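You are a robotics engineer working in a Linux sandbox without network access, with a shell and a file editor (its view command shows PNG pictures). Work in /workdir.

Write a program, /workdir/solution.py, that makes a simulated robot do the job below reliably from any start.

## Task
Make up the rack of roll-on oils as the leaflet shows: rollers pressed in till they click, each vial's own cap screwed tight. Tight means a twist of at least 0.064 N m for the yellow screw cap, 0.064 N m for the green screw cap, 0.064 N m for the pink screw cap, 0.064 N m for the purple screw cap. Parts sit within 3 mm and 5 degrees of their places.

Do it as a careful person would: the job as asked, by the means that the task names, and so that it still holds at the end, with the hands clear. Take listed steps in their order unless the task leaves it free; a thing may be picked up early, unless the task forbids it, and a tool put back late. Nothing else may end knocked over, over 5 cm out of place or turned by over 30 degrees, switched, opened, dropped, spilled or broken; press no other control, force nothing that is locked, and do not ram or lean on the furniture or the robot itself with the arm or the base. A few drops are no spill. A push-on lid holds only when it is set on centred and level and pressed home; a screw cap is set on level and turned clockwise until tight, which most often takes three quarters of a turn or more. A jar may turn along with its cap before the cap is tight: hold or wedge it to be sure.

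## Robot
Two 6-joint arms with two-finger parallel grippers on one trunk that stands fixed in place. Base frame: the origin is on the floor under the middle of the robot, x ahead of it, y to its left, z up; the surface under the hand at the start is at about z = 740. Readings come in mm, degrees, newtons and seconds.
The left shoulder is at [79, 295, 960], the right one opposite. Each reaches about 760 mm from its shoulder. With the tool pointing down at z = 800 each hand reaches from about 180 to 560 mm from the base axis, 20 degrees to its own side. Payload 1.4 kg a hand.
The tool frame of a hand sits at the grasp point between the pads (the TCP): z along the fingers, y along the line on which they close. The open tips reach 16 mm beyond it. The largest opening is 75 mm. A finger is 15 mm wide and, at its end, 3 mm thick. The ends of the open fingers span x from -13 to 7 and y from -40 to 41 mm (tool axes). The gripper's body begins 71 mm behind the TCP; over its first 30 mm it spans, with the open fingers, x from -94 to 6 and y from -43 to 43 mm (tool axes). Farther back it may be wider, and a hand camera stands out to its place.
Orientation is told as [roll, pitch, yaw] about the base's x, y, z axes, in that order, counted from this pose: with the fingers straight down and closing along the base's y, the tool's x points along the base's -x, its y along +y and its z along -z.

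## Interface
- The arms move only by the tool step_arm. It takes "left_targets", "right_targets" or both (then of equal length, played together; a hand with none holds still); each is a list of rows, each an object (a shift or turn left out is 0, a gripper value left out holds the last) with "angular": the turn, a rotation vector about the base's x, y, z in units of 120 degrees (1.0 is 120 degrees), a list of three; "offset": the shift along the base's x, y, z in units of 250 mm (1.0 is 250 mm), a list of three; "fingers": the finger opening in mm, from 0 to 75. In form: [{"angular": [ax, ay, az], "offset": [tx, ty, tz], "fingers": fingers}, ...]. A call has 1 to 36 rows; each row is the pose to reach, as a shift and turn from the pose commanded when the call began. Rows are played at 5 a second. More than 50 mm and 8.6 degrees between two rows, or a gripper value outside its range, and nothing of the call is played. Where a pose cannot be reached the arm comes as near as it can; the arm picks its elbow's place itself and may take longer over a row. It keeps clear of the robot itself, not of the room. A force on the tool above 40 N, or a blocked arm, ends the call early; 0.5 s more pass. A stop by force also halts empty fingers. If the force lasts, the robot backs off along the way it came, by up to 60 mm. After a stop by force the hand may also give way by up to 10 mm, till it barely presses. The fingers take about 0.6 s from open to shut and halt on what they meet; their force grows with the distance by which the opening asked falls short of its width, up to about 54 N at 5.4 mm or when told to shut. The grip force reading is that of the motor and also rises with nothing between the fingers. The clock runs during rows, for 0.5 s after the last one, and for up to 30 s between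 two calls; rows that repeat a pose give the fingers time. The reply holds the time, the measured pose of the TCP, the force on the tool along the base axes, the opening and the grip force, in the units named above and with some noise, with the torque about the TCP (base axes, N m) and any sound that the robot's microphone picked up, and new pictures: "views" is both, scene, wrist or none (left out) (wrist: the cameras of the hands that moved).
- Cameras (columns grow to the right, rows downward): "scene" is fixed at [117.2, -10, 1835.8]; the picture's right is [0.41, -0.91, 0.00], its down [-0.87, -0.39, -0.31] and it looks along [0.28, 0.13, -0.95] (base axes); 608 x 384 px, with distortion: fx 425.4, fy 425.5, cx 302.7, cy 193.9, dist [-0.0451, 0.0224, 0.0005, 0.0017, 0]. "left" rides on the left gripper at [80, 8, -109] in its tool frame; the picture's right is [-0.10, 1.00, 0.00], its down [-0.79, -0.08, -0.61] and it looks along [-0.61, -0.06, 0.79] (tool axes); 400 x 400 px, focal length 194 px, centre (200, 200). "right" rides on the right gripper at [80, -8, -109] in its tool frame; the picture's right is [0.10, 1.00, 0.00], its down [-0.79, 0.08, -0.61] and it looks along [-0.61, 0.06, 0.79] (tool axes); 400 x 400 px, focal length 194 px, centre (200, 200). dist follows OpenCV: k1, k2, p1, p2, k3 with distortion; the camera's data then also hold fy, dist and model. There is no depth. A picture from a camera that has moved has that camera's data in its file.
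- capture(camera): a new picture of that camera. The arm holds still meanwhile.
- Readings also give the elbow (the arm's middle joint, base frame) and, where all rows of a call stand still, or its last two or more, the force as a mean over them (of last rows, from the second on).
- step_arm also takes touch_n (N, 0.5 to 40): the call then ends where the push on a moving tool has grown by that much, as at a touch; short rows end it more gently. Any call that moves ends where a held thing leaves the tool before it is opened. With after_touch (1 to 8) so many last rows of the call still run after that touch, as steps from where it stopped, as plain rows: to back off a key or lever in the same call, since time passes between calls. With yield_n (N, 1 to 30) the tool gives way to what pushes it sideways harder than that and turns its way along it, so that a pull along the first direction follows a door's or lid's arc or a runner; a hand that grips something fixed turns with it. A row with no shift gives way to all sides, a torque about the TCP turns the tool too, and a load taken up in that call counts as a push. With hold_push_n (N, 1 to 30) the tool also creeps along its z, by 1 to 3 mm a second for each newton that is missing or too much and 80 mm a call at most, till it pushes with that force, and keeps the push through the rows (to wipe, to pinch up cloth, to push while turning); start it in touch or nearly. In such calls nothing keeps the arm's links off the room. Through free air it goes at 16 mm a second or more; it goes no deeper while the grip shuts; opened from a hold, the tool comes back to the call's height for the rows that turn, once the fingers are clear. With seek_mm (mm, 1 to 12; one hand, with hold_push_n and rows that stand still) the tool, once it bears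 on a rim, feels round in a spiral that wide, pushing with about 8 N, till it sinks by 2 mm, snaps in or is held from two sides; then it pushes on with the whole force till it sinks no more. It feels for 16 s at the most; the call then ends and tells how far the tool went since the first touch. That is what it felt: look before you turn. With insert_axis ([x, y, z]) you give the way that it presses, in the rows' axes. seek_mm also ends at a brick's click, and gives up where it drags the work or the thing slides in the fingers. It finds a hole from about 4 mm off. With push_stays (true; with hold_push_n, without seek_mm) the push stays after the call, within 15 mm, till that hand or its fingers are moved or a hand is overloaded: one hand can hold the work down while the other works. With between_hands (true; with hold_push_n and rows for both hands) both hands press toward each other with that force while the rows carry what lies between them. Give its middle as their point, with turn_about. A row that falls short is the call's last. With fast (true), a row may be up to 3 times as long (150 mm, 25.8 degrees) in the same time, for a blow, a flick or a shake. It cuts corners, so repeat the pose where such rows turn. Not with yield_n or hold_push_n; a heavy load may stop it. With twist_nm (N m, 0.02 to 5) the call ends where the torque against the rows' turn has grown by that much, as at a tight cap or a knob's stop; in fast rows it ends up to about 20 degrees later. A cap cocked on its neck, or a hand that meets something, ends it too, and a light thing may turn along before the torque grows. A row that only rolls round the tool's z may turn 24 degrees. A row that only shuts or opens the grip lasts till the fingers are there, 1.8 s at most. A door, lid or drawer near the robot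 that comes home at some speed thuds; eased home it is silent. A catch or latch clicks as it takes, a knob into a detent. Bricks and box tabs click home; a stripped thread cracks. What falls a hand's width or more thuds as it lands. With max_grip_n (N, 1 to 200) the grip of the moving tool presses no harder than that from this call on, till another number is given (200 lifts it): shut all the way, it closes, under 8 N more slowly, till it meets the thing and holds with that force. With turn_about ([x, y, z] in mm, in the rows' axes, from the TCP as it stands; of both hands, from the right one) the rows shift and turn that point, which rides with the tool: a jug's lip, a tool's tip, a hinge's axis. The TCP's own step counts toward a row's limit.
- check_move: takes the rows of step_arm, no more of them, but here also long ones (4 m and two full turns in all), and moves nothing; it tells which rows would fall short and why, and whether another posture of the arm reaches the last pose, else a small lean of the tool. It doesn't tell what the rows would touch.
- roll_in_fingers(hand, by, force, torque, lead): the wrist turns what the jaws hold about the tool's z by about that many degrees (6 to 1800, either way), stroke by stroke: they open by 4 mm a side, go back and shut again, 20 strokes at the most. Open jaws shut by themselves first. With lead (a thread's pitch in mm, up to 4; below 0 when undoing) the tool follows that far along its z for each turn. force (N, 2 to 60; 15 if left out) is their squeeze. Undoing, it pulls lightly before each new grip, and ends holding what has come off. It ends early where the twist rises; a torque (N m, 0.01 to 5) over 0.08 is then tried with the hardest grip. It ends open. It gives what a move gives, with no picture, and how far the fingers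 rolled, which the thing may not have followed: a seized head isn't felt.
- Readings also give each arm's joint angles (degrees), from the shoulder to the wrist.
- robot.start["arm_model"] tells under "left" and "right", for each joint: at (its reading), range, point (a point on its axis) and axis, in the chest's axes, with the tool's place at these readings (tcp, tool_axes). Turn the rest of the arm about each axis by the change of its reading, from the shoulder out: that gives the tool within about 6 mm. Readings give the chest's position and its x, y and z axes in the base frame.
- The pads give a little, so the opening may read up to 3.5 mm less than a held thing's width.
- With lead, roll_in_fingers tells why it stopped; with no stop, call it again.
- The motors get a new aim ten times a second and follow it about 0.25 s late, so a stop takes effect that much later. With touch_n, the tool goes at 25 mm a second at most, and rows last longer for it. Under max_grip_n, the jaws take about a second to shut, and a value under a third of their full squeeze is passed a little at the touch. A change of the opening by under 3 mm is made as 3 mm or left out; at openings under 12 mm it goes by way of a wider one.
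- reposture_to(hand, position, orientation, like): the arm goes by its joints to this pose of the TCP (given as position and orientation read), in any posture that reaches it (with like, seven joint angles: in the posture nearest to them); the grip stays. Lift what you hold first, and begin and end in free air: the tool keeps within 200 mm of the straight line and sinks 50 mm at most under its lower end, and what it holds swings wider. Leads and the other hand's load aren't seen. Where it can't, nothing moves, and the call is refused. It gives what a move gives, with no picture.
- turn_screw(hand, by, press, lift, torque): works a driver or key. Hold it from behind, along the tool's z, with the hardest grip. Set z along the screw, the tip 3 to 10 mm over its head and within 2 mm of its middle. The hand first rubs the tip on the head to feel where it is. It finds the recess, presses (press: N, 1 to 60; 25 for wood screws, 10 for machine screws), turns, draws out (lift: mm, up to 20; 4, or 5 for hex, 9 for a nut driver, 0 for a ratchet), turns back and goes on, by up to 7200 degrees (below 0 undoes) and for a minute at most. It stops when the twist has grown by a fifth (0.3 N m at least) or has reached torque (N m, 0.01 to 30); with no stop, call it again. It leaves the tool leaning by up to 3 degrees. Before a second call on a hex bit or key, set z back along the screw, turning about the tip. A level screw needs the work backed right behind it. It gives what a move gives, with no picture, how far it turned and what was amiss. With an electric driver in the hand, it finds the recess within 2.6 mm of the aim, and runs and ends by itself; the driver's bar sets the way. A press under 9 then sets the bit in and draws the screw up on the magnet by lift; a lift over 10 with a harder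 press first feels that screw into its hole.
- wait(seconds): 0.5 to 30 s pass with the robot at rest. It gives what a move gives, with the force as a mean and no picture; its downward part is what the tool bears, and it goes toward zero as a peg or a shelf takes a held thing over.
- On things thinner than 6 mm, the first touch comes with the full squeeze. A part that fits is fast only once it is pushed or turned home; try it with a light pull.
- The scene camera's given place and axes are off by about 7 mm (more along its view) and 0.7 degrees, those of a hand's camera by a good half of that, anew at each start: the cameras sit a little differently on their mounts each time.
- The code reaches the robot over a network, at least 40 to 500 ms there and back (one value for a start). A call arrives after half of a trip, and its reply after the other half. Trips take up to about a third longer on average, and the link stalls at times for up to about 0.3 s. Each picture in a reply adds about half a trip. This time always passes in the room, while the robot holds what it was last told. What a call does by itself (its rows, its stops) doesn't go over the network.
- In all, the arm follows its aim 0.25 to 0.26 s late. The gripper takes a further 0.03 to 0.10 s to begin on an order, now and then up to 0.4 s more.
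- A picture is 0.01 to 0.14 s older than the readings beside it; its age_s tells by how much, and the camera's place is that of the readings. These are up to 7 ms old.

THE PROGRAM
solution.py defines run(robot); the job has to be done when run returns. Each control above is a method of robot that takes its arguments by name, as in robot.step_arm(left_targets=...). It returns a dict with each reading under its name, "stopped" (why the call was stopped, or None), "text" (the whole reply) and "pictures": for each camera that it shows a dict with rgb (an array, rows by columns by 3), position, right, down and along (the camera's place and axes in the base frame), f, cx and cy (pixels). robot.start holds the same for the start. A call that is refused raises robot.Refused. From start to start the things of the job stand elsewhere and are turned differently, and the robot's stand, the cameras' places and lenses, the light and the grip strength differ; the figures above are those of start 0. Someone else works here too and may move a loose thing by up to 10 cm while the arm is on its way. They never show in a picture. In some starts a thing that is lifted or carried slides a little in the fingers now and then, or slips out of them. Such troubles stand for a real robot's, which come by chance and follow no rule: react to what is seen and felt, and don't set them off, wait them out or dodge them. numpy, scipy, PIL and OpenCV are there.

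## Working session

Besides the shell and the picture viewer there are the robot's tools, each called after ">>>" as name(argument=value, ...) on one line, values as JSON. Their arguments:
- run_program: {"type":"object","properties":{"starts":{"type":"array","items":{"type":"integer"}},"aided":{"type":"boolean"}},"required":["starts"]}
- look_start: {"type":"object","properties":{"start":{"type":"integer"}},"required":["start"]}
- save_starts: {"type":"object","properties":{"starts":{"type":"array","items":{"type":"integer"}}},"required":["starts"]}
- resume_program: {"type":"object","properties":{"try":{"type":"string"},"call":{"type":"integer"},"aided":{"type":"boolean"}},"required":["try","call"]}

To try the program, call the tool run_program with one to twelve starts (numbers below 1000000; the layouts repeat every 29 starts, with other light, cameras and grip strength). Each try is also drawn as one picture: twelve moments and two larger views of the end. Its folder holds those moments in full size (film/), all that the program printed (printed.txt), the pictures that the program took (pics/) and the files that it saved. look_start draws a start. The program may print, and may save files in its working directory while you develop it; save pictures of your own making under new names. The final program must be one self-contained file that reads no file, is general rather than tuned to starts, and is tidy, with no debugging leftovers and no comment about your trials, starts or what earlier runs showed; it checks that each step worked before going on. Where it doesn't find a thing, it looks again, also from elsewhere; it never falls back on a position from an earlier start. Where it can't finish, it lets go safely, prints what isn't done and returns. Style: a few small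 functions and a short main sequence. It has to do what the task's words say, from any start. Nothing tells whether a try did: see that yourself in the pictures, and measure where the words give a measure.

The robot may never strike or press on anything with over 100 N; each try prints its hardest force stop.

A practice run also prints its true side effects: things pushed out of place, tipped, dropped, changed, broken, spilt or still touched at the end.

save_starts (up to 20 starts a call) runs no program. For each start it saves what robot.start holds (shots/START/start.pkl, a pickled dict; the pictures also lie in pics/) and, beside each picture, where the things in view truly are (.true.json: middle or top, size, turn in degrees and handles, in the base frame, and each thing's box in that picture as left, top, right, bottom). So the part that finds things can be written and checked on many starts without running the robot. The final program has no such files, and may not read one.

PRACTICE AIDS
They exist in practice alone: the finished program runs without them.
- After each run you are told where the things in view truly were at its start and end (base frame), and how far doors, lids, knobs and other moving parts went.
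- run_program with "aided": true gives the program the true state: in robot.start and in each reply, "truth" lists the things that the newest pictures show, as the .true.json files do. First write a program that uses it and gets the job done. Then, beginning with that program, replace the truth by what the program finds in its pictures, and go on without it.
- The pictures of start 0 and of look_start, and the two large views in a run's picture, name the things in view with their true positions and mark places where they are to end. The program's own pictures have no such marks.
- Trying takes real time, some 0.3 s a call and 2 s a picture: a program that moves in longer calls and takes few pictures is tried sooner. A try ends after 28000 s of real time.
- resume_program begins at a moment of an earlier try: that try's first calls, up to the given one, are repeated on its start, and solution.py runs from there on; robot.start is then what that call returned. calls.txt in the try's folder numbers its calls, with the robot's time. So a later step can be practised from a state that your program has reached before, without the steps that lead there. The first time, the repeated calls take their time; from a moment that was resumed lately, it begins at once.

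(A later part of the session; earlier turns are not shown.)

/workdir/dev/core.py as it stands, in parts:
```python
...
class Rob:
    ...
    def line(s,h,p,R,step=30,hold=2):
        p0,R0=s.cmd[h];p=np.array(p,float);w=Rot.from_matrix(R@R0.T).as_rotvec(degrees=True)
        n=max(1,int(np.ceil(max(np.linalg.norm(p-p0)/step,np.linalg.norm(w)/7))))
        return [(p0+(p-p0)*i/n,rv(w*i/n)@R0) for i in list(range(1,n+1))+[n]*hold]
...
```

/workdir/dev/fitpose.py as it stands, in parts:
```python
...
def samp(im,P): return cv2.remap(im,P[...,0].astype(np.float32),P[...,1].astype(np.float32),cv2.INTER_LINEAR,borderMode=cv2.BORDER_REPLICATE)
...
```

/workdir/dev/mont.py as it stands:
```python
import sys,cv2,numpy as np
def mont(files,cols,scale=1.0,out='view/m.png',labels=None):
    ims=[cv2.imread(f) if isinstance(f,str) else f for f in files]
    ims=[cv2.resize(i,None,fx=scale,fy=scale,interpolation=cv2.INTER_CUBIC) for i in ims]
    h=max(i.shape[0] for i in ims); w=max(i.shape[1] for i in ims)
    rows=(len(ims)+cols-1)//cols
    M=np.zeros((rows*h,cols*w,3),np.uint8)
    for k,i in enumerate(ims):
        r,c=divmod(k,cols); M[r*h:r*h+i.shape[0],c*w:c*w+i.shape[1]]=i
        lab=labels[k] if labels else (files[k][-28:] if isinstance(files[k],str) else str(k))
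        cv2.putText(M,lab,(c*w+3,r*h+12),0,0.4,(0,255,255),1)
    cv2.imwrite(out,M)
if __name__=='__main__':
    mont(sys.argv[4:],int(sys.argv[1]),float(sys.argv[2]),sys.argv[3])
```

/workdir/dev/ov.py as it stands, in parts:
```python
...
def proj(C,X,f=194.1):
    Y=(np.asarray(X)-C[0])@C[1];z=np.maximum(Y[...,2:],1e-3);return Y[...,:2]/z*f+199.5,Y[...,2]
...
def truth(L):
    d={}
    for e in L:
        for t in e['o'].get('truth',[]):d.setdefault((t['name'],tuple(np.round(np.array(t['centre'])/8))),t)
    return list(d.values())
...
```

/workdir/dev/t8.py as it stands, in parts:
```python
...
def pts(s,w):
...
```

View /workdir/view/m.png

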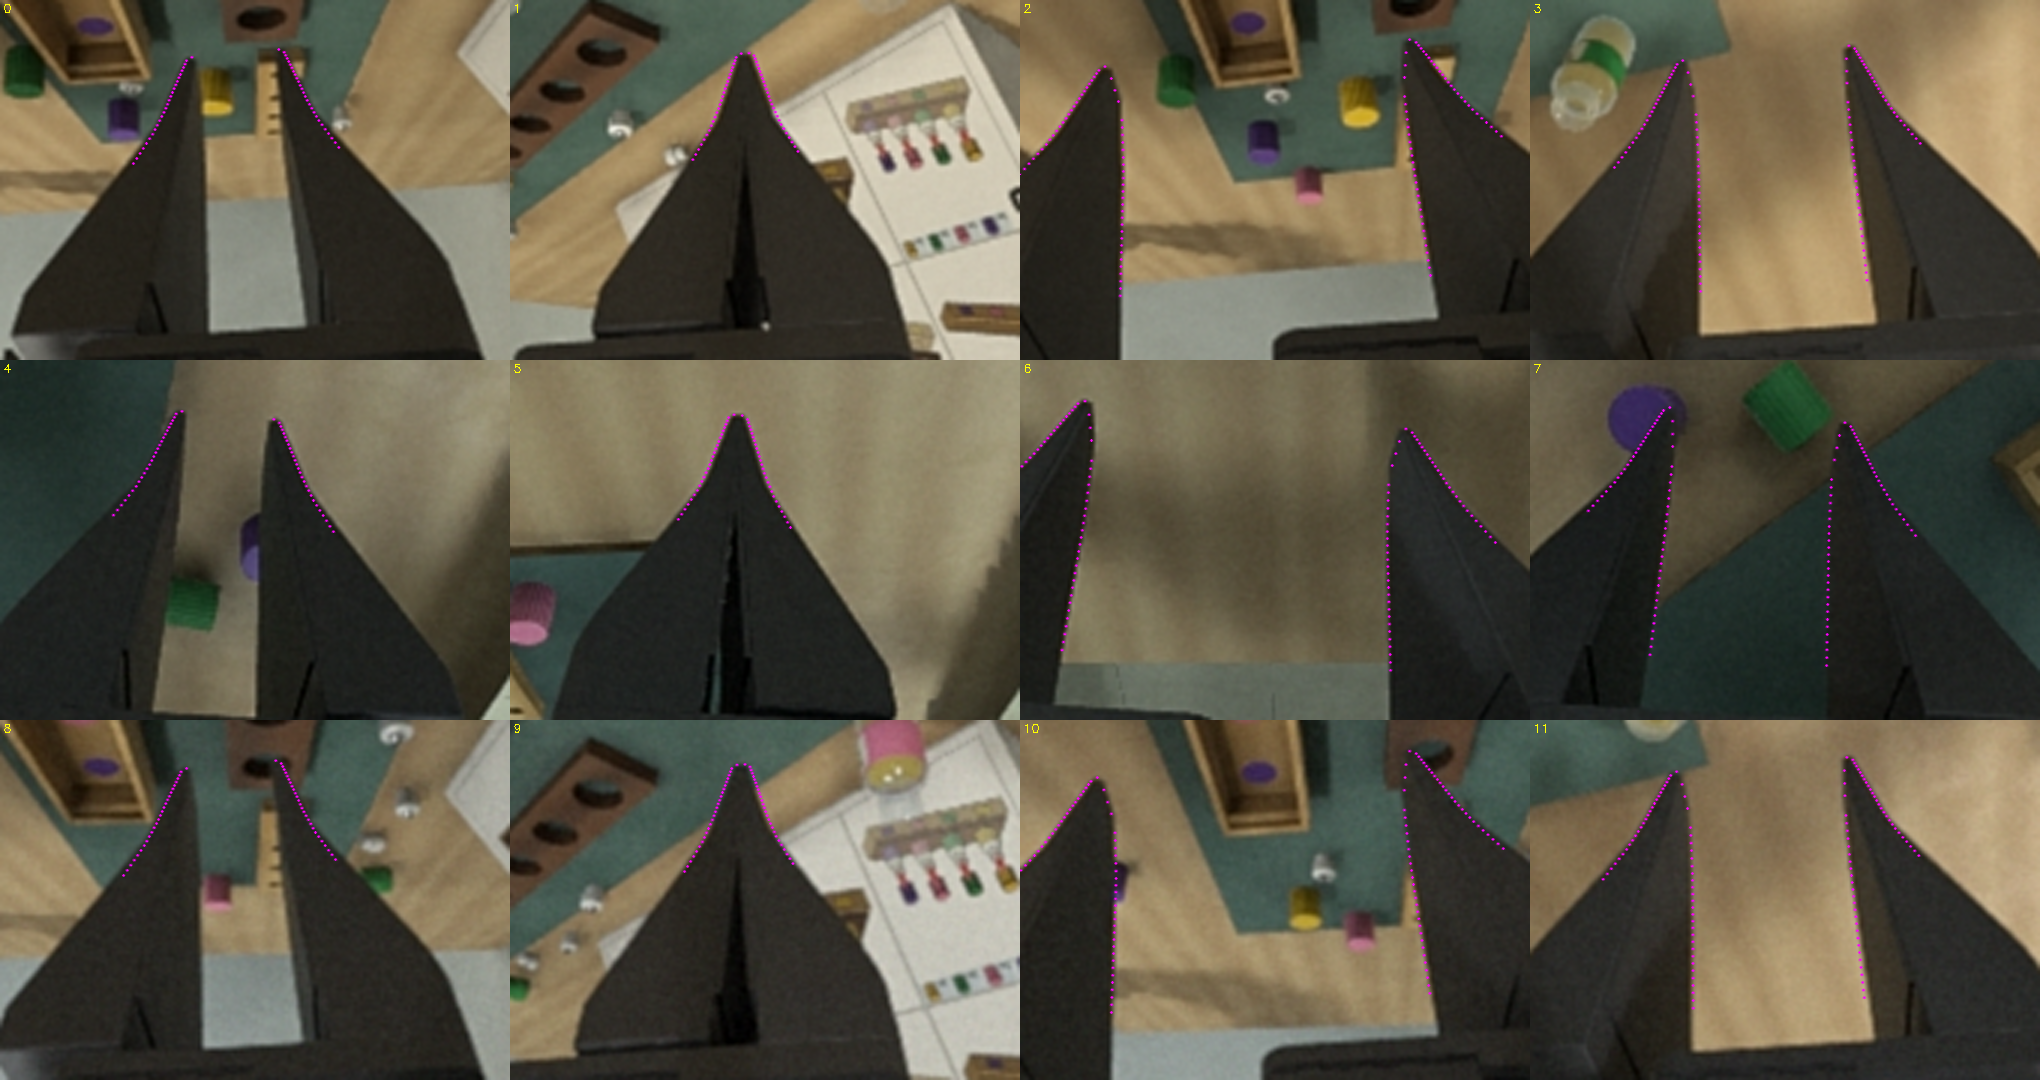

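```bash
cd /workdir/dev; cat > t9.py <<'E'
from fitpose import *
exec(open('t8.py').read().split("s=np.r_[7")[0].split("sets=pickle")[0]);exec("Z="+open('t8.py').read().split("Z=",1)[1].split("s=np.r_[7")[0])
s=np.array([7,10.44,0,2,2.7,3.75,4.8,5.8,7.6,10.8,-8,-11.6,-17,-21.1,-24.7,-29.6,-35.8,.3])
M=[];G_=[]
for st_ in range(40):
    st=pickle.load(open(f'/workdir/shots/{st_}/start.pkl','rb'))
    for h in SIDE:
        sg=SIDE[h];p=st['pictures'][h];R=rpy(st[h+'_orientation']);cp=np.array([80,8*sg,-109.]);cR=np.array([[-.0975*sg,.9952,0],[-.787,-.077*sg,-.612],[-.609,-.0597*sg,.791]]).T
        G_.append((R.T@(p['position']-st[h+'_position']))*[1,sg,1])
        rgb=p['rgb'];m=np.zeros(3);X,X2,O=pts(s,75)
        for L in [14,10,6,3,2]:
            C=(cp+m,cR);uv=proj(C,X)[0];t=proj(C,X2)[0]-uv;t/=np.linalg.norm(t,axis=1)[:,None];n=np.c_[t[:,1],-t[:,0]];n*=np.sign(((proj(C,X+O)[0]-uv)*n).sum(1))[:,None]
            g=rgb.astype(np.float32).mean(2);ss=np.arange(-L-3,L+3.01,.25);p=samp(g,uv[:,None]+ss[None,:,None]*n[:,None])
            d=np.log(p[:,4:]+5)-np.log(p[:,:-4]+5);j=np.argmax(d[:,10:-10]*(p[:,4:-20]<70),1)+10;r=np.arange(len(j));lo=p[r,j+2-9];hi=p[r,j+2+9]
            off=np.array([ss[jj+2]+2.375-.25*np.clip((p[i,jj-7:jj+12]-lo[i])/(hi[i]-lo[i]+1e-3),-.2,1.2).sum() for i,jj in enumerate(j)])
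            good=(hi>lo+25)&(lo<75);e=uv+off[:,None]*n
            r=least_squares(lambda m:np.r_[((proj((cp+m,cR),X)[0]-e)*n).sum(1)[good],m/10],m,loss='cauchy',f_scale=L/5);m=r.x
        M.append(np.r_[m*[1,sg,1],np.median(abs(r.fun))])
M=np.array(M);print(M[::2].mean(0),M[1::2].mean(0),M.std(0),np.abs(M).max(0));G_=np.array(G_);print(G_[::2].mean(0),G_[1::2].mean(0),G_.std(0))
E
python3 t9.py
```

```text
[ 0.15  0.03 -4.81  0.22] [-0.82 -0.38 -2.8   0.19] [3.26 2.27 4.51 0.06] [ 8.31  5.78 14.22  0.5 ]
[  80.16    7.95 -110.15] [  80.18    8.21 -108.82] [1.07 1.18 0.8 ]
```

```bash
cd /workdir
cd dev; cat > t10.py <<'E'
from fitpose import *
import json,glob
seen=set()
for f in sorted(glob.glob('/workdir/shots/*/pics/*.true.json')):
    for t in json.load(open(f))['things']:
        if 'leaflet' in t['name'] and int(f.split('/')[3])%29 not in seen: seen.add(int(f.split('/')[3])%29);print(f.split('/')[3],t['centre'],t['size'],t['yaw'],t['tilt'])
P=pickle.load(open('poses.pkl','rb'));L=pickle.load(open('/workdir/runs/005_start13/log.pkl','rb'))
print([t for t in truth(L) if 'leaf' in t['name']])
def ortho(i,h,z,x0,x1,y0,y1,s):
    ys,xs=np.meshgrid(np.arange(y1,y0,-1/s),np.arange(x1,x0,-1/s));uv,d=proj(P['005_start13',h,i]['C'],np.dstack([xs,ys,xs*0+z]))
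    im=cv2.remap(L[i]['o']['pictures'][h]['rgb'][...,::-1],uv[...,0].astype('f4'),uv[...,1].astype('f4'),cv2.INTER_CUBIC)
    return im
ims=[]
for i,z in[(13,777),(7,777),(9,777),(13,765)]:
    im=ortho(i,'left',z,405,485,-50,210,6)
    for y in np.arange(-120,121,2):cv2.line(im,(int((130-y)*6),240),(int((130-y)*6),240+(12 if y%10==0 else 5)),(255,255,255))
    for x in np.arange(-30,31,2):cv2.line(im,(780,int((40-x)*6)),(780+(12 if x%10==0 else 5),int((40-x)*6)),(255,255,255))
    ims.append(im)
mont(ims[:3],1,1,'/workdir/view/m.png')
E
python3 t10.py
```

```text
[{'name': 'oil leaflet', 'centre': [793.0, 112.0, 873.0], 'size': [420.0, 193.0, 265.0], 'yaw': -90.0, 'tilt': 0, 'foot_top_z': [740.0, 1005.0]}]
```

View /workdir/view/m.png

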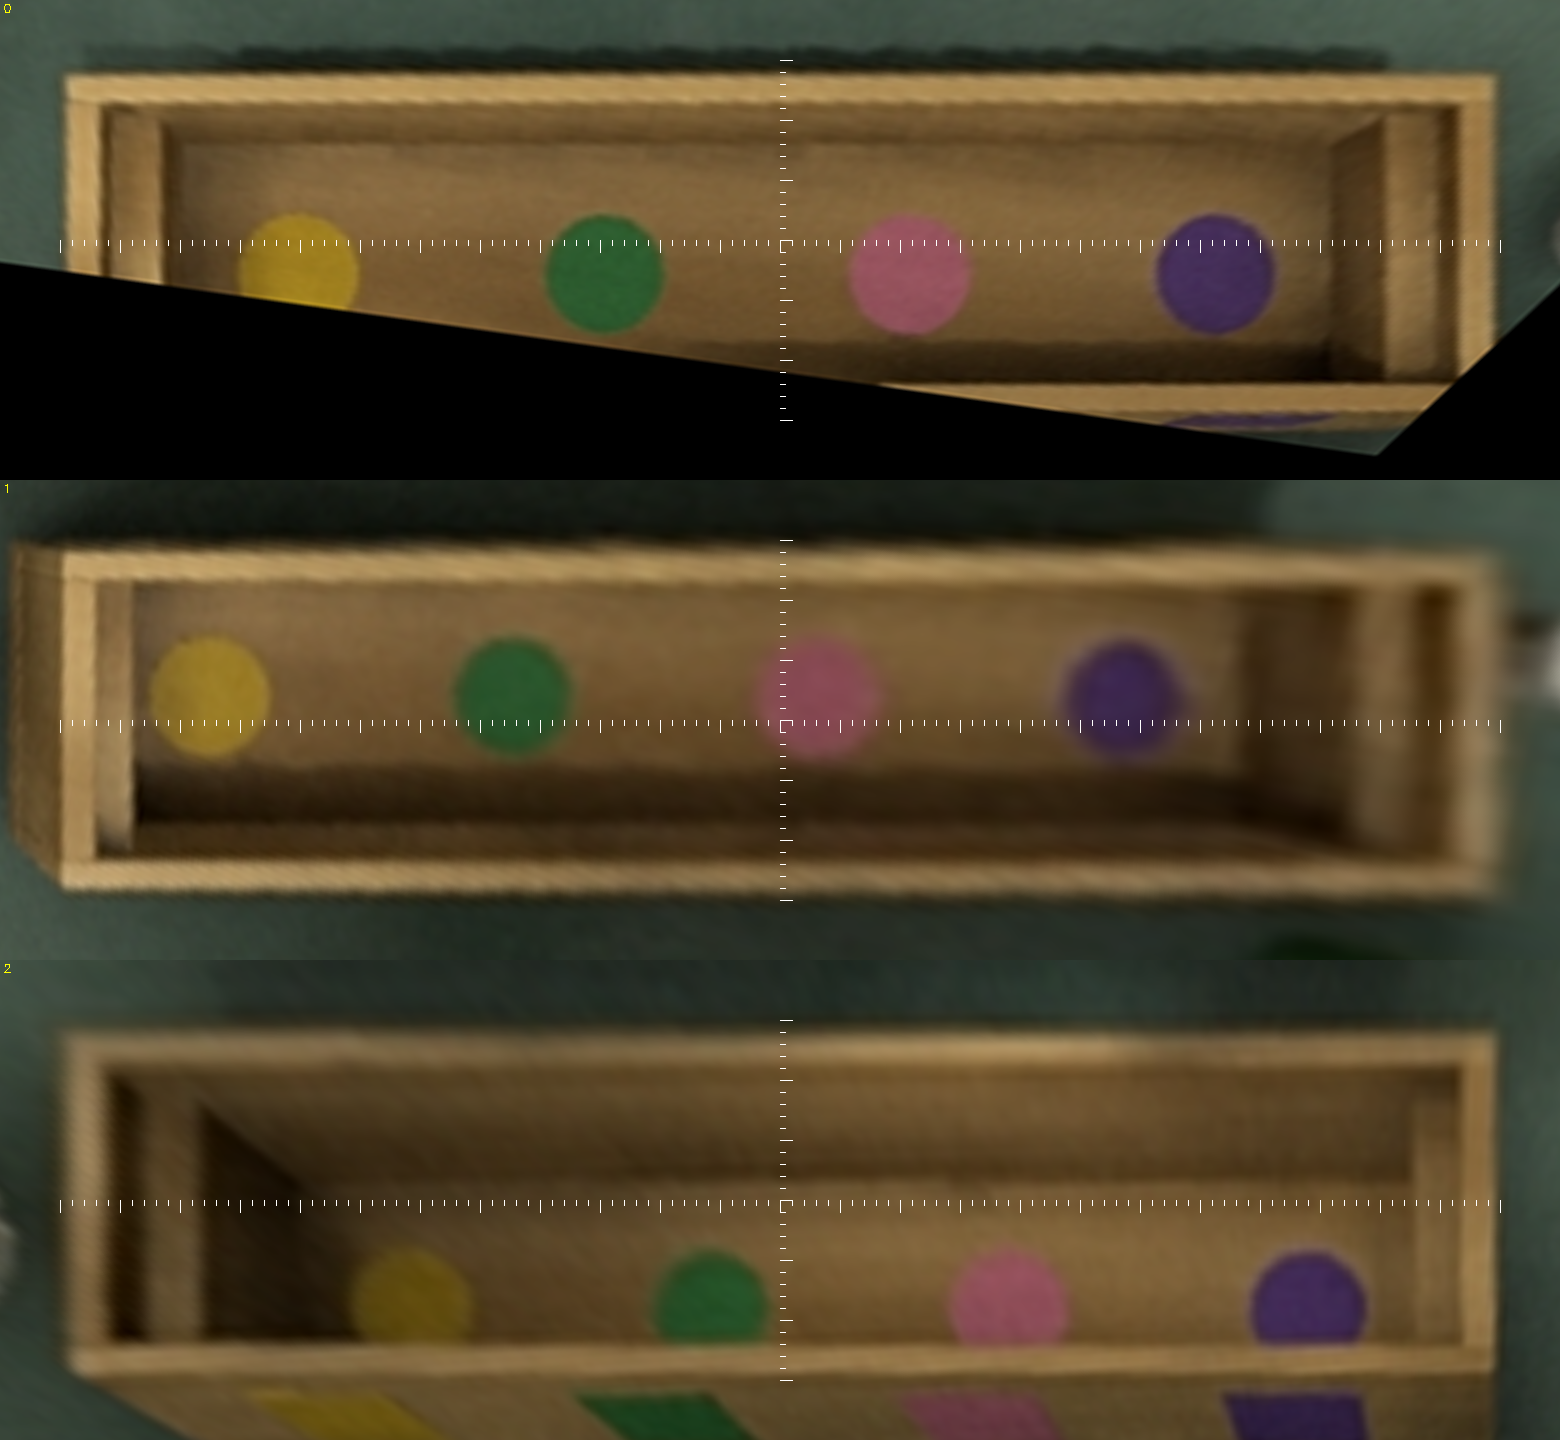

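```bash
mkdir -p /workdir/dev/src; cd /workdir/dev/src; cat > 10_basics.py <<'E'
"""Makes up the rack of roll-on oils. Units: mm, degrees, newtons. Poses are 4 x 4 matrices in the base frame."""
from dataclasses import dataclass, field, replace
from functools import cached_property

import cv2
import numpy as np

LEFT, RIGHT = 1, -1
HAND = {LEFT: 'left', RIGHT: 'right'}
COLOURS = ('yellow', 'green', 'pink', 'purple')
TABLE_Z, BOARD_Z = 740.0, 749.0
UP = np.array([0.0, 0.0, 1.0])

# Half length, half width, foot and top of the boxes. Their frames lie at z = 0, with x along the box.
BOXES = {'board': (340, 120, TABLE_Z, BOARD_Z), 'base': (119, 28, BOARD_Z, 777),
         'plate': (113, 23, BOARD_Z, 763), 'block': (88, 16, BOARD_Z, 762)}
SLOT_X = dict(zip(COLOURS, (-84.0, -28.0, 28.0, 84.0)))
FLOOR_Z, DOT_RADIUS = 754.0, 11.0


class Trouble(Exception):
    """A step did not work out."""


# ---------------------------------------------------------------- geometry

def unit(v):
    v = np.asarray(v, float)
    return v / (np.linalg.norm(v, axis=-1, keepdims=True) + 1e-12)


def turn(x=0.0, y=0.0, z=0.0):
    """The pose that turns by a rotation vector."""
    pose = np.eye(4)
    pose[:3, :3] = cv2.Rodrigues(np.radians([x, y, z], dtype=float))[0]
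    return pose


def shift(x=0.0, y=0.0, z=0.0):
    pose = np.eye(4)
    pose[:3, 3] = x, y, z
    return pose


def inverse(pose):
    return np.linalg.inv(pose)


def carry(pose, points):
    return np.asarray(points, float) @ pose[:3, :3].T + pose[:3, 3]


def turn_between(start, end):
    """The rotation vector that takes one pose's axes to the other's."""
    return np.degrees(cv2.Rodrigues(end[:3, :3] @ start[:3, :3].T)[0].ravel())


def blend(start, end, share):
    pose = turn(*share * turn_between(start, end)) @ start
    pose[:3, 3] = start[:3, 3] + share * (end[:3, 3] - start[:3, 3])
    return pose


def ring(count):
    angle = np.linspace(0, 2 * np.pi, count, endpoint=False)
    return np.c_[np.cos(angle), np.sin(angle), np.zeros(count)]


def ramp(value, zero, one):
    return np.clip((value - zero) / (one - zero), 0, 1)


FINGERS_DOWN = turn(y=180)


def tool_pose(position, heading, lean=0.0):
    """The tool at a position, its fingers leaning from straight down toward the heading."""
    return shift(*position) @ turn(z=heading) @ turn(y=-lean) @ FINGERS_DOWN


E
cat > 20_arm_model.py <<'E'
# ---------------------------------------------------------------- arm and gripper

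JOINT_LOW = np.array([-148.0, -88, 18, -88, 2, -118])
JOINT_HIGH = np.array([173.0, 118, 175, 88, 178, 118])
LINKS = ((20, 0, 0), (0, 0, 264), (245, 0, 60), (0, 0, -74), (0, 0, 0), (-44, 0, -166.3))
WRIST_TO_TCP = np.array([44.0, 0, 166.3])

# A finger's thickness and the x of its back edge, by the distance from its tip. Its front face is flat.
TIP_Z, FINGER_FRONT = 14.5, 7.0
FINGER_DEPTH = (0, 4, 10, 16, 22, 30, 40, 55, 68, 82)
FINGER_THICK = (2, 2.7, 3.75, 4.8, 5.8, 7.6, 11, 17, 21, 24)
FINGER_BACK = (-8, -11.6, -17, -21, -24.7, -29.6, -36, -50, -70, -94)

FOCAL, CENTRE, PIXELS = 194.1, 199.5, 400


def shoulder(side):
    return np.array([60.0, 300.0 * side, 960.0])


def forward(side, q):
    """The tool's pose at joint angles q, with each joint's point and axis."""
    axes = ((0, 0, -side), (0, 1, 0), (0, 1, 0), (0, 1, 0), (side, 0, 0), (0, 0, side))
    pose, joints = shift(*shoulder(side)), []
    for axis, angle, link in zip(np.array(axes, float), q - np.array([0, 0, 90, 90, 90, 0]), LINKS):
        joints.append((pose[:3, 3], pose[:3, :3] @ axis))
        pose = pose @ turn(*axis * angle) @ shift(*link)
    return pose @ FINGERS_DOWN, np.array(joints)


def backward(side, poses):
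    """The joint angles of one or many poses; not a number where the arm is too short."""
    axes = poses[..., :3, :3]
    wrist = poses[..., :3, 3] - axes @ WRIST_TO_TCP - shoulder(side)
    swing = np.arctan2(wrist[..., 1], wrist[..., 0])
    cos, sin = np.cos(swing)[..., None], np.sin(swing)[..., None]
    flipped = axes * [-1, 1, -1]
    outward = cos * flipped[..., 0, :] + sin * flipped[..., 1, :]
    across = cos * flipped[..., 1, :] - sin * flipped[..., 0, :]
    pitch = np.arctan2(outward[..., 2], flipped[..., 2, 2])
    x = np.hypot(wrist[..., 0], wrist[..., 1]) - 20 + 74 * np.sin(pitch)
    z = wrist[..., 2] + 74 * np.cos(pitch)
    upper, fore = 264.0, np.hypot(245, 60)
    with np.errstate(invalid='ignore'):
        bend = np.arccos((x * x + z * z - upper ** 2 - fore ** 2) / (2 * upper * fore))
    lift = np.arctan2(x, z) - np.arctan2(fore * np.sin(bend), upper + fore * np.cos(bend))
    elbow = bend + np.arctan2(60, 245)
    return np.degrees(np.stack([-side * swing, lift, elbow, pitch - lift - elbow + np.pi,
                                np.pi / 2 - side * np.arcsin(np.clip(across[..., 2], -1, 1)),
                                side * np.arctan2(across[..., 0], across[..., 1])], -1))


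def weight_levers(side, q):
    """The lever of the hand's weight about each joint, in units of 100 mm."""
    tool, joints = forward(side, q)
    return (np.cross(carry(tool, (-44, 0, -106)) - joints[:, 0], -UP) * joints[:, 1]).sum(1) / 100


def camera_mount(side):
    """The hand camera in the tool's frame, by design: x to the picture's right, y down it, z along the view."""
    along = unit([-0.609, -0.0597 * side, 0.791])
    right = unit(np.cross([-0.787, -0.077 * side, -0.612], along))
    mount = shift(80, 8 * side, -109.5)
    mount[:3, :3] = np.c_[right, np.cross(along, right), along]
    return mount


def finger_corners(opening, depths=FINGER_DEPTH):
    """The corners of both fingers' cross sections: finger, section, corner, xyz."""
    thick, back = np.interp(depths, FINGER_DEPTH, FINGER_THICK), np.interp(depths, FINGER_DEPTH, FINGER_BACK)
    one = np.array([[(x, opening / 2 + y, TIP_Z - d) for x, y in ((FINGER_FRONT, 0), (FINGER_FRONT, t), (b, t), (b, 0))]
                    for d, t, b in zip(depths, thick, back)])
    return np.array([one, one * [1, -1, 1]])


def box_corners(xs, ys, zs):
    return np.array([(x, y, z) for x in xs for y in ys for z in zs], float)


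E
cat > 30_picture.py <<'E'
# ---------------------------------------------------------------- pictures

BOARD_CHROMA = np.array([-0.25, -0.13], np.float32)


def project(camera, points):
    """The pixels of points; those behind the camera land far outside the picture."""
    seen = (points - camera[:3, 3]) @ camera[:3, :3]
    return seen[..., :2] / np.maximum(seen[..., 2:], 1.0) * FOCAL + CENTRE


def on_level(camera, pixels, z):
    """Where the rays of pixels meet the height z."""
    pixels = np.asarray(pixels, float)
    rays = np.concatenate([(pixels - CENTRE) / FOCAL, np.ones_like(pixels[..., :1])], -1) @ camera[:3, :3].T
    return camera[:3, 3] + rays * (z - camera[2, 3]) / np.minimum(rays[..., 2:], -1e-3)


def sample(image, pixels, outside=0.0):
    """An image's values at pixels, between the grid points too."""
    flat = pixels.reshape(-1, 2).astype(np.float32)
    rows = np.resize(flat, (len(flat) // 1024 + 1, 1024, 2))
    values = cv2.remap(image, rows, None, cv2.INTER_LINEAR, borderValue=(outside,) * 4)
    return values.reshape(-1, *image.shape[2:])[:len(flat)].reshape(*pixels.shape[:-1], *image.shape[2:])


def paint(mask, pixels):
    """Fills the convex hull of pixels."""
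    hull = cv2.convexHull(np.round(np.clip(pixels.reshape(-1, 2), -2000, 2000) * 8).astype(np.int32))
    cv2.fillConvexPoly(mask, hull, 1, shift=3)


def grow(mask, by):
    return cv2.dilate(mask.astype(np.uint8), cv2.getStructuringElement(cv2.MORPH_ELLIPSE, (2 * by + 1,) * 2))


class Picture:
    """A hand camera's picture with its colour layers, each from 0 to 1."""

    def __init__(self, side, rgb, q, opening, cast):
        self.side, self.q, self.opening = side, q, opening
        self.rgb = rgb.astype(np.float32)
        self.levers = weight_levers(side, q)
        self.camera = self.tool = self.free = None
        logs = np.log(cv2.GaussianBlur(self.rgb, (0, 0), 0.7) + 6)
        self.light = logs.mean(2)
        chroma = logs[..., ::2] - logs[..., 1:2]
        self.cast = colour_cast(chroma[:260:2, ::2][self.light[:260:2, ::2] > 3.5], cast)
        self.red, self.blue = cv2.split(chroma - self.cast)

    @cached_property
    def layers(self):
        red, blue = self.red, self.blue
        warmth = red + 0.45 * blue
        layers = {
            'board': ramp(red, -0.02, -0.14) * ramp(red, -0.6, -0.45) * ramp(blue, -0.5, -0.35) * ramp(blue, 0.17, 0.07),
            'wood': ramp(red, 0.04, 0.14) * ramp(blue, -0.14, -0.24) * ramp(warmth, 0.16, 0.1) * ramp(warmth, -0.25, -0.1),
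            'plate': ramp(warmth, 0.09, 0.15) * ramp(warmth, 0.36, 0.28) * ramp(blue, -0.08, -0.16),
            'white': ramp(np.hypot(red, blue + 0.05), 0.19, 0.1) * ramp(self.light, 3.9, 4.3),
            'yellow': ramp(blue, -0.7, -1.05) * ramp(warmth, -0.08, -0.22) * ramp(red, -0.1, 0.05),
            'green': ramp(red, -0.36, -0.56) * ramp(blue, -0.25, -0.42),
            'pink': ramp(red, 0.2, 0.38) * ramp(blue, -0.15, 0.0) * ramp(red - blue, 0.0, 0.15),
            'purple': ramp(blue, 0.12, 0.38) * ramp(blue - red, -0.02, 0.12),
            'dark': ramp(self.light, 4.5, 3.9) * ramp(np.hypot(red, blue + 0.05), 0.3, 0.2)}
        return {name: layer.astype(np.float32) for name, layer in layers.items()}

    def place(self, tool, camera, margin=2):
        """Takes note of where the picture was taken and of which pixels the gripper leaves free."""
        self.tool, self.camera = tool, camera
        hidden = np.zeros((PIXELS, PIXELS), np.uint8)
        for finger in project(camera, carry(tool, finger_corners(self.opening))):
            for section in range(len(finger) - 1):
                paint(hidden, finger[section:section + 2])
        paint(hidden, project(camera, carry(tool, box_corners((-94, 9), (-52, 52), (-64, -135)))))
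        self.free = 1 - grow(hidden, margin).astype(np.float32)


def colour_cast(chroma, last):
    """How far the board's colour is off in a picture; the last value where too little of the board shows."""
    mode = BOARD_CHROMA + last
    for radius in (0.16, 0.11, 0.08, 0.06):
        near = chroma[np.linalg.norm(chroma - mode, axis=1) < radius]
        if len(near) < 1500:
            return last
        mode = near.mean(0)
    return mode - BOARD_CHROMA


def exact_edges(picture, pixels, normals):
    """Where, near pixels, the colour is half way from one side's to the other's; and how much the sides differ."""
    steps = np.arange(-2.75, 2.8, 0.25)
    colours = sample(picture.rgb, pixels[:, None] + steps[:, None] * normals[:, None])
    first, last = colours[:, :3].mean(1, keepdims=True), colours[:, -3:].mean(1, keepdims=True)
    contrast = ((last - first) ** 2).sum(2)
    share = np.clip(((colours - first) * (last - first)).sum(2) / (contrast + 1), -0.2, 1.2)
    offset = np.clip(2.875 - 0.25 * share.sum(1), -1.5, 1.5)
    return pixels + offset[:, None] * normals, np.sqrt(contrast[:, 0])


def find_edges(picture, layer, pixels, normals, span):
    """Looks along normals for where a layer rises. Gives the edges' pixels and which of them are sound."""
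    steps = np.arange(-span - 3, span + 3.1, 0.5)
    sums = np.cumsum(sample(layer, pixels[:, None] + steps[:, None] * normals[:, None]), 1)
    rise = (sums[:, 12:] - sums[:, 6:-6] - sums[:, 6:-6] + sums[:, :-12]) / 6
    offsets = steps[6:-6] + 0.25
    best = np.argmax(rise - 0.25 * np.abs(offsets) / span, 1)
    edges, contrast = exact_edges(picture, pixels + offsets[best, None] * normals, normals)
    inside = ((edges > 3) & (edges < PIXELS - 4)).all(1)
    return edges, (rise[np.arange(len(best)), best] > 0.45) & (contrast > 15) & inside


E
cat > 40_calibration.py <<'E'
# ---------------------------------------------------------------- calibration

# Mean and spread of what makes the tool and its camera lie elsewhere than the motors say.
ARM_TERMS = {'zero': ([0] * 6, [0.7, 0.8, 0.8, 4, 2.5, 4]),
             'sag': ([0, 0.1, 0.05, 0.6, 0.5, 0], [0.001, 0.15, 0.15, 0.3, 0.3, 0.001]),
             'play': ([0] * 6, [0.12, 0.07, 0.07, 0.12, 0.12, 0.12]),
             'stand': ([0, 0, -4, 0, -0.7, 0], [15, 5, 10, 0.3, 0.5, 0.001]),
             'tip': ([0] * 3, [1, 1, 3]),
             'mount': ([0] * 6, [4, 4, 5, 0.3, 0.3, 0.3])}
UNKNOWN_PLACE = (30.0, 30.0, 8.0)


@dataclass
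class Edges:
    """Points on a thing's edges, in its own frame, with their direction and the way to the layer's side."""
    owner: str
    layer: str
    points: np.ndarray
    along: np.ndarray
    toward: np.ndarray


def straight_edges(owner, layer, segments, spacing):
    """Edges along segments, each given as start, end and the way to the layer's side."""
    rows = []
    for start, end, toward in segments:
        count = max(1, int(np.linalg.norm(end - start) / spacing))
        rows += [(start + (end - start) * (k + 0.5) / count, unit(end - start), toward) for k in range(count)]
    return Edges(owner, layer, *np.array(rows, float).transpose(1, 0, 2))


def box_edges(name, eye):
    """Where a box meets the board's colour, as seen from a point in the box's frame."""
    length, width, foot, top = BOXES[name]
    corners = np.array([(length, width, 0), (-length, width, 0), (-length, -width, 0), (length, -width, 0)], float)
    outward = np.array([(0, 1, 0), (-1, 0, 0), (0, -1, 0), (1, 0, 0)], float)
    faces_eye = ((eye - corners) * outward).sum(1) > 0
    segments = []
    for k in range(4):
        level = UP * (foot if faces_eye[k] and name != 'board' else top)
        segments.append((corners[k] + level, corners[(k + 1) % 4] + level, outward[k] * (-1 if name == 'board' else 1)))
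        if name != 'board' and faces_eye[k] != faces_eye[k - 1]:
            segments.append((corners[k] + UP * foot, corners[k] + UP * top, outward[k if faces_eye[k] else k - 1] * 1e-3
                             + outward[k - 1 if faces_eye[k] else k]))
    return straight_edges(name, 'board', segments, 9 if name == 'board' else 5)


def dot_edges(colour, eye):
    """The part of a coloured dot's rim that shows over the walls of the empty base."""
    outward = ring(12)
    points = np.array([SLOT_X[colour], 0, FLOOR_Z]) + DOT_RADIUS * outward
    at_rim = points + (eye - points) * (BOXES['base'][3] - FLOOR_Z) / (eye[2] - FLOOR_Z)
    shown = (np.abs(at_rim[:, :2]) < (102, 20)).all(1)
    return Edges('base', colour, points[shown], np.cross(UP, outward)[shown], -outward[shown])


def finger_edges(opening):
    """The outline of the open fingers' ends, as their own camera sees it."""
    segments = []
    for sign, finger in zip((1, -1), finger_corners(opening, FINGER_DEPTH[:6]) + [0, 0, 0]):
        inward, gap = np.array([0.0, -sign, 0]), np.array([0, 0.3 * sign, 0])
        segments += [(a[1], b[1], inward) for a, b in zip(finger, finger[1:])]
        segments += [(a[3] + gap, b[3] + gap, -inward) for a, b in zip(finger, finger[1:])]
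        segments += [(finger[0, 0] + gap, finger[0, 3] + gap, -inward), (finger[0, 0], finger[0, 1], -UP)]
    return straight_edges('tool', 'dark', segments, 2)


class Calibration:
    """A Kalman filter on both arms' errors and on the places of the boxes, fed with the edges in pictures."""

    def __init__(self):
        terms = {(side, name): term for side in HAND for name, term in ARM_TERMS.items()}
        terms.update({name: ([0, 0, 0], UNKNOWN_PLACE) for name in BOXES})
        ends = np.cumsum([len(mean) for mean, _ in terms.values()])
        self.index = {key: np.arange(end - len(terms[key][0]), end) for key, end in zip(terms, ends)}
        self.state = np.concatenate([mean for mean, _ in terms.values()]).astype(float)
        self.covariance = np.diag(np.concatenate([spread for _, spread in terms.values()]) ** 2)
        self.last_q = {}
        self.boxes = set()
        self.dots_show = True

    def stand(self, side, state):
        error = state[self.index[side, 'stand']]
        return shift(*shoulder(side) + error[:3]) @ turn(*error[3:]) @ shift(*-shoulder(side))

    def joint_errors(self, side, levers, state):
        return state[self.index[side, 'zero']] + state[self.index[side, 'play']] + state[self.index[side, 'sag']] * levers

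    def tool(self, side, q, levers=None, state=None):
        """The tool's true pose at the readings q."""
        state = self.state if state is None else state
        levers = weight_levers(side, q) if levers is None else levers
        pose = forward(side, q + self.joint_errors(side, levers, state))[0]
        return self.stand(side, state) @ pose @ shift(*state[self.index[side, 'tip']])

    def mount(self, side, state=None):
        error = (self.state if state is None else state)[self.index[side, 'mount']]
        return shift(*error[:3]) @ turn(*error[3:]) @ camera_mount(side)

    def true_joints(self, side, poses):
        return backward(side, inverse(self.stand(side, self.state)) @ poses @ shift(*-self.state[self.index[side, 'tip']]))

    def readings(self, side, pose):
        """The readings at which the tool truly has this pose."""
        q = self.true_joints(side, pose)
        if np.isnan(q).any():
            raise Trouble('a pose is out of reach')
        first = q - self.joint_errors(side, weight_levers(side, q), self.state)
        return q - self.joint_errors(side, weight_levers(side, first), self.state)

    def leeway(self, side, poses):
        """How many degrees each pose keeps from the nearest end of a joint; below 0 out of reach."""
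        true = self.true_joints(side, poses)
        read = true - self.state[self.index[side, 'zero']]
        room = np.minimum(np.minimum(true, read) - JOINT_LOW, JOINT_HIGH - np.maximum(true, read))
        return np.nan_to_num(room.min(-1), nan=-90.0)

    def box(self, name, state=None):
        x, y, heading = (self.state if state is None else state)[self.index[name]]
        return shift(x, y) @ turn(z=heading)

    def set_box(self, name, place, spread=(5, 5, 2)):
        """Starts afresh with a box at x, y and heading."""
        index = self.index[name]
        self.state[index] = place
        self.covariance[index, :] = self.covariance[:, index] = 0
        self.covariance[index, index] = np.square(spread)
        self.boxes.add(name)

    def loosen(self, name, spread):
        self.covariance[self.index[name], self.index[name]] += np.square(spread)

    def moved(self, side, q):
        """The joints' play is forgotten as the arm moves on."""
        travel = np.abs(q - self.last_q.get(side, q + 90))
        kept = np.ones(len(self.state))
        index = self.index[side, 'play']
        kept[index] = np.exp(-travel / 2 - travel.max() / 30)
        self.state *= kept
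        self.covariance *= np.outer(kept, kept)
        self.covariance[index, index] += (1 - kept[index] ** 2) * np.square(ARM_TERMS['play'][1])
        self.last_q[side] = q

    def place(self, picture, margin=2):
        tool = self.tool(picture.side, picture.q, picture.levers)
        picture.place(tool, tool @ self.mount(picture.side), margin)

    def views(self, picture, owners, state):
        """The picture's camera in the frame of each owner."""
        mount = self.mount(picture.side, state)
        camera = self.tool(picture.side, picture.q, picture.levers, state) @ mount
        return {owner: mount if owner == 'tool' else inverse(self.box(owner, state)) @ camera for owner in owners}

    def match(self, picture, owners, span):
        """For each owner: its edge points that were found in the picture, their pixels and normals."""
        views, matches = self.views(picture, owners, self.state), []
        for owner, view in views.items():
            eye = view[:3, 3]
            groups = [finger_edges(picture.opening) if owner == 'tool' else box_edges(owner, eye)]
            if owner == 'base' and self.dots_show:
                groups += [dot_edges(colour, eye) for colour in COLOURS]
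            for edges in groups:
                pixels = project(view, edges.points)
                shown = ((pixels > 4) & (pixels < PIXELS - 5)).all(1)
                if shown.sum() < 2:
                    continue
                points, pixels = edges.points[shown], pixels[shown]
                normals = unit(project(view, points + 0.1 * edges.along[shown]) - pixels) @ [[0, -1], [1, 0]]
                normals *= np.sign(((project(view, points + 0.1 * edges.toward[shown]) - pixels) * normals).sum(1))[:, None]
                found, sound = find_edges(picture, picture.layers[edges.layer], pixels, normals, span)
                if owner != 'tool':
                    sound &= sample(picture.free, found) > 0.99
                matches.append((owner, points[sound], found[sound], normals[sound]))
        return matches

    def misfit(self, picture, matches, state):
        views = self.views(picture, {owner for owner, *_ in matches}, state)
        return np.concatenate([np.zeros(0)] + [((project(views[owner], points) - found) * normals).sum(1)
                                               for owner, points, found, normals in matches])

    def solve(self, prior, measures, scale):
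        """One robust Gauss-Newton step on measures, each a function of the state and the indices that it uses."""
        information = np.linalg.inv(self.covariance)
        gradient = information @ (self.state - prior)
        for measure, used in measures:
            misfit = measure(self.state)
            slopes = np.array([measure(self.state + 1e-3 * np.eye(len(self.state))[k]) - misfit for k in used]) * 1e3
            weighted = slopes / (1 + (misfit / scale) ** 2) ** 2 / (2 * scale) ** 2
            information[np.ix_(used, used)] += weighted @ slopes.T
            gradient[used] += weighted @ misfit
        self.state = self.state - np.linalg.solve(information, gradient)
        return np.linalg.inv(information)

    def used(self, side, owners):
        return np.concatenate([self.index[side, name] for name in ARM_TERMS] + [self.index[o] for o in owners if o != 'tool'])

    def learn(self, picture, owners, spans=(6, 3, 2)):
        """Takes in a picture. Tells for each owner how many of its edge points fit."""
        self.moved(picture.side, picture.q)
        prior = self.state.copy()
        for span in spans:
            self.place(picture, int(span / 2) + 2)
            matches = self.match(picture, owners, span)
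            measure = (lambda state: self.misfit(picture, matches, state), self.used(picture.side, owners))
            covariance = self.solve(prior, [measure], span / 3)
        self.covariance = (covariance + covariance.T) / 2
        self.place(picture)
        return {owner: int((np.abs(self.misfit(picture, [m for m in matches if m[0] == owner], self.state)) < 1).sum())
                for owner in owners}

    def find_board(self, pictures):
        """A first rough calibration that lays the green area's outline in all pictures on one rectangle."""
        outlines = []
        for picture in pictures:
            self.place(picture, 12)
            outlines.append(board_outline(picture))
        seen = np.concatenate([on_level(p.camera, o, BOARD_Z) for p, o in zip(pictures, outlines)])[:, :2]
        seen = seen[(np.abs(seen - (500, 0)) < (400, 750)).all(1)]
        if len(seen) < 100:
            raise Trouble('the board is not in view')
        middle, (a, b), heading = cv2.minAreaRect(seen.astype(np.float32))
        self.set_box('board', (*middle, heading + 90 * (a < b)), UNKNOWN_PLACE)

        def off_outline(picture, outline):
            def measure(state):
                points = on_level(self.views(picture, ['board'], state)['board'], outline, BOARD_Z)
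                return (np.abs(points[:, :2]) - BOXES['board'][:2]).max(1)
            return measure, self.used(picture.side, ['board'])

        prior = self.state.copy()
        for scale in (60, 30, 15, 8, 5, 3, 2):
            self.solve(prior, [off_outline(p, o) for p, o in zip(pictures, outlines)], scale)


def board_outline(picture):
    """Pixels on the outer border of the board's colour."""
    green = cv2.morphologyEx(((picture.layers['board'] > 0.5) * picture.free).astype(np.uint8), cv2.MORPH_OPEN, np.ones((5, 5)))
    contours = [c[:, 0] for c in cv2.findContours(green, cv2.RETR_EXTERNAL, cv2.CHAIN_APPROX_NONE)[0]
                if cv2.contourArea(c) > 400]
    contours = [c for c in contours if np.linalg.norm(on_level(picture.camera, c.mean(0), BOARD_Z)[:2] - (500, 0)) < 650]
    if not contours:
        return np.zeros((0, 2))
    pixels = np.concatenate(contours)
    hull = np.zeros_like(green)
    paint(hull, pixels)
    outer = grow(1 - hull, 2) * (1 - grow(np.pad(1 - picture.free[1:-1, 1:-1], 1, constant_values=1), 4))
    return pixels[outer[pixels[:, 1], pixels[:, 0]] > 0][::4].astype(float)


E
cd ..; cat > build.py <<'E'
import sys,glob,os
src=''.join(open(f).read() for f in sorted(glob.glob('/workdir/dev/src/[0-9]*.py')))
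open('/workdir/dev/lib.py','w').write(src)
if len(sys.argv)>1:
    extra='' if sys.argv[1]=='final' else ''.join('\n\n'+open('/workdir/dev/'+f).read() for f in ['devhooks.py']+sys.argv[1:])
    head='' if sys.argv[1]=='final' else "import os\nos.environ['OMP_NUM_THREADS']=os.environ['OPENBLAS_NUM_THREADS']='1'\n"
    open('/workdir/solution.py','w').write(head+src.rstrip()+'\n'+extra)
E
python3 build.py; cat > t11.py <<'E'
import os;os.environ['OMP_NUM_THREADS']=os.environ['OPENBLAS_NUM_THREADS']='1'
from lib import *
import pickle,time,lib
from ov import truth
np.set_printoptions(precision=2,suppress=True,linewidth=170)
def readq(o,side):
    h=HAND[side];r,p,y=o[h+'_orientation'];return backward(side,shift(*o[h+'_position'])@turn(z=y)@turn(y=p)@turn(x=r)@FINGERS_DOWN)
NAMES={'oil board':'board','bamboo base':'base','hole plate':'plate','roller block':'block'}
RES={}
for run in ['005_start13','005_start0','005_start29','005_start2']:
    L=pickle.load(open(f'/workdir/runs/{run}/log.pkl','rb'));tr={NAMES[t['name']]:t for t in truth(L) if t['name'] in NAMES}
    pics=[];cast={1:np.zeros(2,'f4'),-1:np.zeros(2,'f4')}
    for e in L:
        for side,h in HAND.items():
            if h in e['o'].get('pictures',{}):
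                pics.append(Picture(side,e['o']['pictures'][h]['rgb'],readq(e['o'],side),e['o'][h+'_grip_width'],cast[side]));cast[side]=pics[-1].cast
    c=Calibration();t0=time.time();c.find_board(pics[2:7]+pics[24:30]);print(run,'board',c.state[c.index['board']],tr['board']['centre'],time.time()-t0)
    B=c.box('board');Bt=shift(*tr['board']['centre'][:2])@turn(z=tr['board']['yaw']+(180 if B[1,0]>0 else 0));W=B@inverse(Bt)
    for n in ['base','plate','block']:
        T=W@shift(*tr[n]['centre'][:2])@turn(z=tr[n]['yaw']);c.set_box(n,(T[0,3],T[1,3],np.degrees(np.arctan2(T[1,0],T[0,0]))))
    for side in HAND:
        c.learn([p for p in pics if p.side==side][0],['tool'],(14,8,4,2))
    errs=[];t0=time.time()
    for p in pics[2:]:
        c.moved(p.side,p.q);pred=c.tool(p.side,p.q);own=['board','base','plate','block']+(['tool'] if p.opening>30 else [])
        n=c.learn(p,own);errs.append(np.r_[p.tool[:3,3]-pred[:3,3],turn_between(pred,p.tool)])
        for m in c.match(p,own,2):
            if len(m[1]):RES.setdefault(m[0],[]).append(np.c_[m[1],c.misfit(p,[m],c.state)])
    errs=np.array(errs);print(' t/pic',(time.time()-t0)/len(errs),'innov rms',np.sqrt((errs[np.r_[8:22,30:44]]**2).mean(0)),'max',abs(errs).max(0))
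    for side in HAND:print('  ',*[f'{k} {c.state[c.index[side,k]]}' for k in ARM_TERMS if k!='play'])
    print('  ',[ (inverse(c.box('board'))@c.box(n))[:2,3] for n in ['base','plate','block']])
for k,v in RES.items():
    v=np.concatenate(v)
    if k=='base':
        d=abs(v[:,2]-FLOOR_Z)<1e-6;print('dots',d.sum(),np.median(v[d,3]),np.median(abs(v[d,3])),[np.median((v[:,3]*(v[:,0]-x)/11)[d&(abs(v[:,0]-x)<12)&(abs(v[:,0]-x)>7)]).round(2) for x in SLOT_X.values()]);v=v[~d]
    print(k,len(v),np.median(v[:,3]).round(2),np.median(abs(v[:,3])).round(2))
E
python3 t11.py
```

```text
005_start13 board [504.71  76.78  89.65] [505.0, 80.0, 744.0] 0.8402087688446045
 t/pic 0.09151206775145097 innov rms [0.42 0.54 0.31 0.05 0.08 0.1 ] max [2.95 2.32 2.61 0.53 0.95 0.38]
   zero [ 0.1  -0.2   0.57  2.   -1.19 -5.46] sag [0.   0.11 0.05 0.54 0.63 0.  ] stand [11.44 -1.97 -4.77 -0.06 -0.84 -0.  ] tip [ 0.27  0.04 -2.96] mount [ 2.95  0.59 -2.79 -0.4  -0.35  0.05]
   zero [ 0.21 -0.09  0.37  0.63  1.87  0.27] sag [0.   0.11 0.04 0.7  0.64 0.  ] stand [ 0.59  1.63 -2.64  0.08 -0.89  0.  ] tip [ 0.14 -0.12 -1.42] mount [ 1.51 -0.87  1.28 -0.09  0.19  0.07]
   [array([-0.07, 60.06]), array([ 10.24, -40.36]), array([-228.54,  -55.58])]
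005_start0 board [511.35  -4.06  89.12] [505.0, 180.0, 744.0] 0.7388575077056885
 t/pic 0.08459068428386342 innov rms [0.36 0.29 0.24 0.02 0.06 0.06] max [2.58 3.44 2.93 0.54 0.52 1.01]
   zero [ 0.96  0.01 -0.16 -5.32 -1.73 -0.43] sag [0.   0.11 0.01 0.5  0.57 0.  ] stand [-11.94  -1.9    1.36   0.2   -0.65  -0.  ] tip [ 0.12  0.37 -0.6 ] mount [ 0.18 -1.09  4.98 -0.06 -0.18 -0.06]
   zero [-0.9  -0.25 -0.09  2.6   2.32  3.8 ] sag [0.   0.1  0.07 0.72 0.53 0.  ] stand [ 6.82 -3.39 -6.05  0.03 -0.74 -0.  ] tip [-0.49 -0.25 -1.61] mount [ 0.02  3.73  2.82  0.1   0.02 -0.02]
   [array([-12.89,  59.84]), array([ -2.01, -44.21]), array([-238.52,  -59.03])]
005_start29 board [512.53 176.06  89.7 ] [505.0, 180.0, 744.0] 0.7479593753814697
 t/pic 0.0858752890066667 innov rms [0.42 0.51 0.26 0.04 0.06 0.1 ] max [2.14 2.89 1.68 0.82 0.68 0.84]
   zero [ 0.07 -0.55  0.12 -5.08 -1.74 -0.35] sag [ 0.    0.16 -0.03  0.36  0.65  0.  ] stand [-14.38   1.33  -4.28   0.17  -0.91  -0.  ] tip [ 0.11  0.11 -2.25] mount [-7.92 -0.23  6.84  0.03  0.07 -0.12]
   zero [ 0.12 -0.33  0.24  2.57  2.34  3.94] sag [0.   0.11 0.08 0.6  0.67 0.  ] stand [14.31  0.23 -6.92  0.04 -1.12  0.  ] tip [ 0.24 -0.27 -1.26] mount [ 4.93 -1.34 -2.47 -0.15  0.17  0.04]
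   [array([ 0.22, 60.03]), array([ 10.27, -40.4 ]), array([-228.54,  -55.69])]
005_start2 board [504.53  82.33  90.27] [505.0, 80.0, 744.0] 0.7483775615692139
 t/pic 0.08753229813142256 innov rms [0.45 0.55 0.25 0.06 0.07 0.1 ] max [2.84 1.77 2.44 0.48 0.51 0.3 ]
   zero [ 0.27 -0.12  0.49  4.38  1.63 -3.28] sag [0.   0.14 0.06 0.62 0.54 0.  ] stand [17.58 -2.6  -8.4   0.22 -1.25 -0.  ] tip [ 0.24 -0.04 -3.05] mount [-0.91  1.38 -0.84 -0.05 -0.21  0.06]
   zero [ 0.36 -0.51  0.28 -0.73  0.35 -0.19] sag [0.   0.1  0.07 0.66 0.65 0.  ] stand [-1.92  1.17 -4.23 -0.03 -0.81  0.  ] tip [ 0.18 -0.04 -2.  ] mount [ 5.1  -2.26 -6.8   0.06 -0.13  0.06]
   [array([-0.05, 60.07]), array([ 10.19, -40.31]), array([-228.33,  -55.61])]
board 12289 -0.01 0.16
tool 5671 -0.07 0.25
dots 2367 -0.09469747542970275 0.3051500320344964 [np.float64(-0.37), np.float64(-0.26), np.float64(-0.13), np.float64(0.08)]
base 9119 0.01 0.24
plate 8492 0.06 0.18
block 5452 0.07 0.15
```

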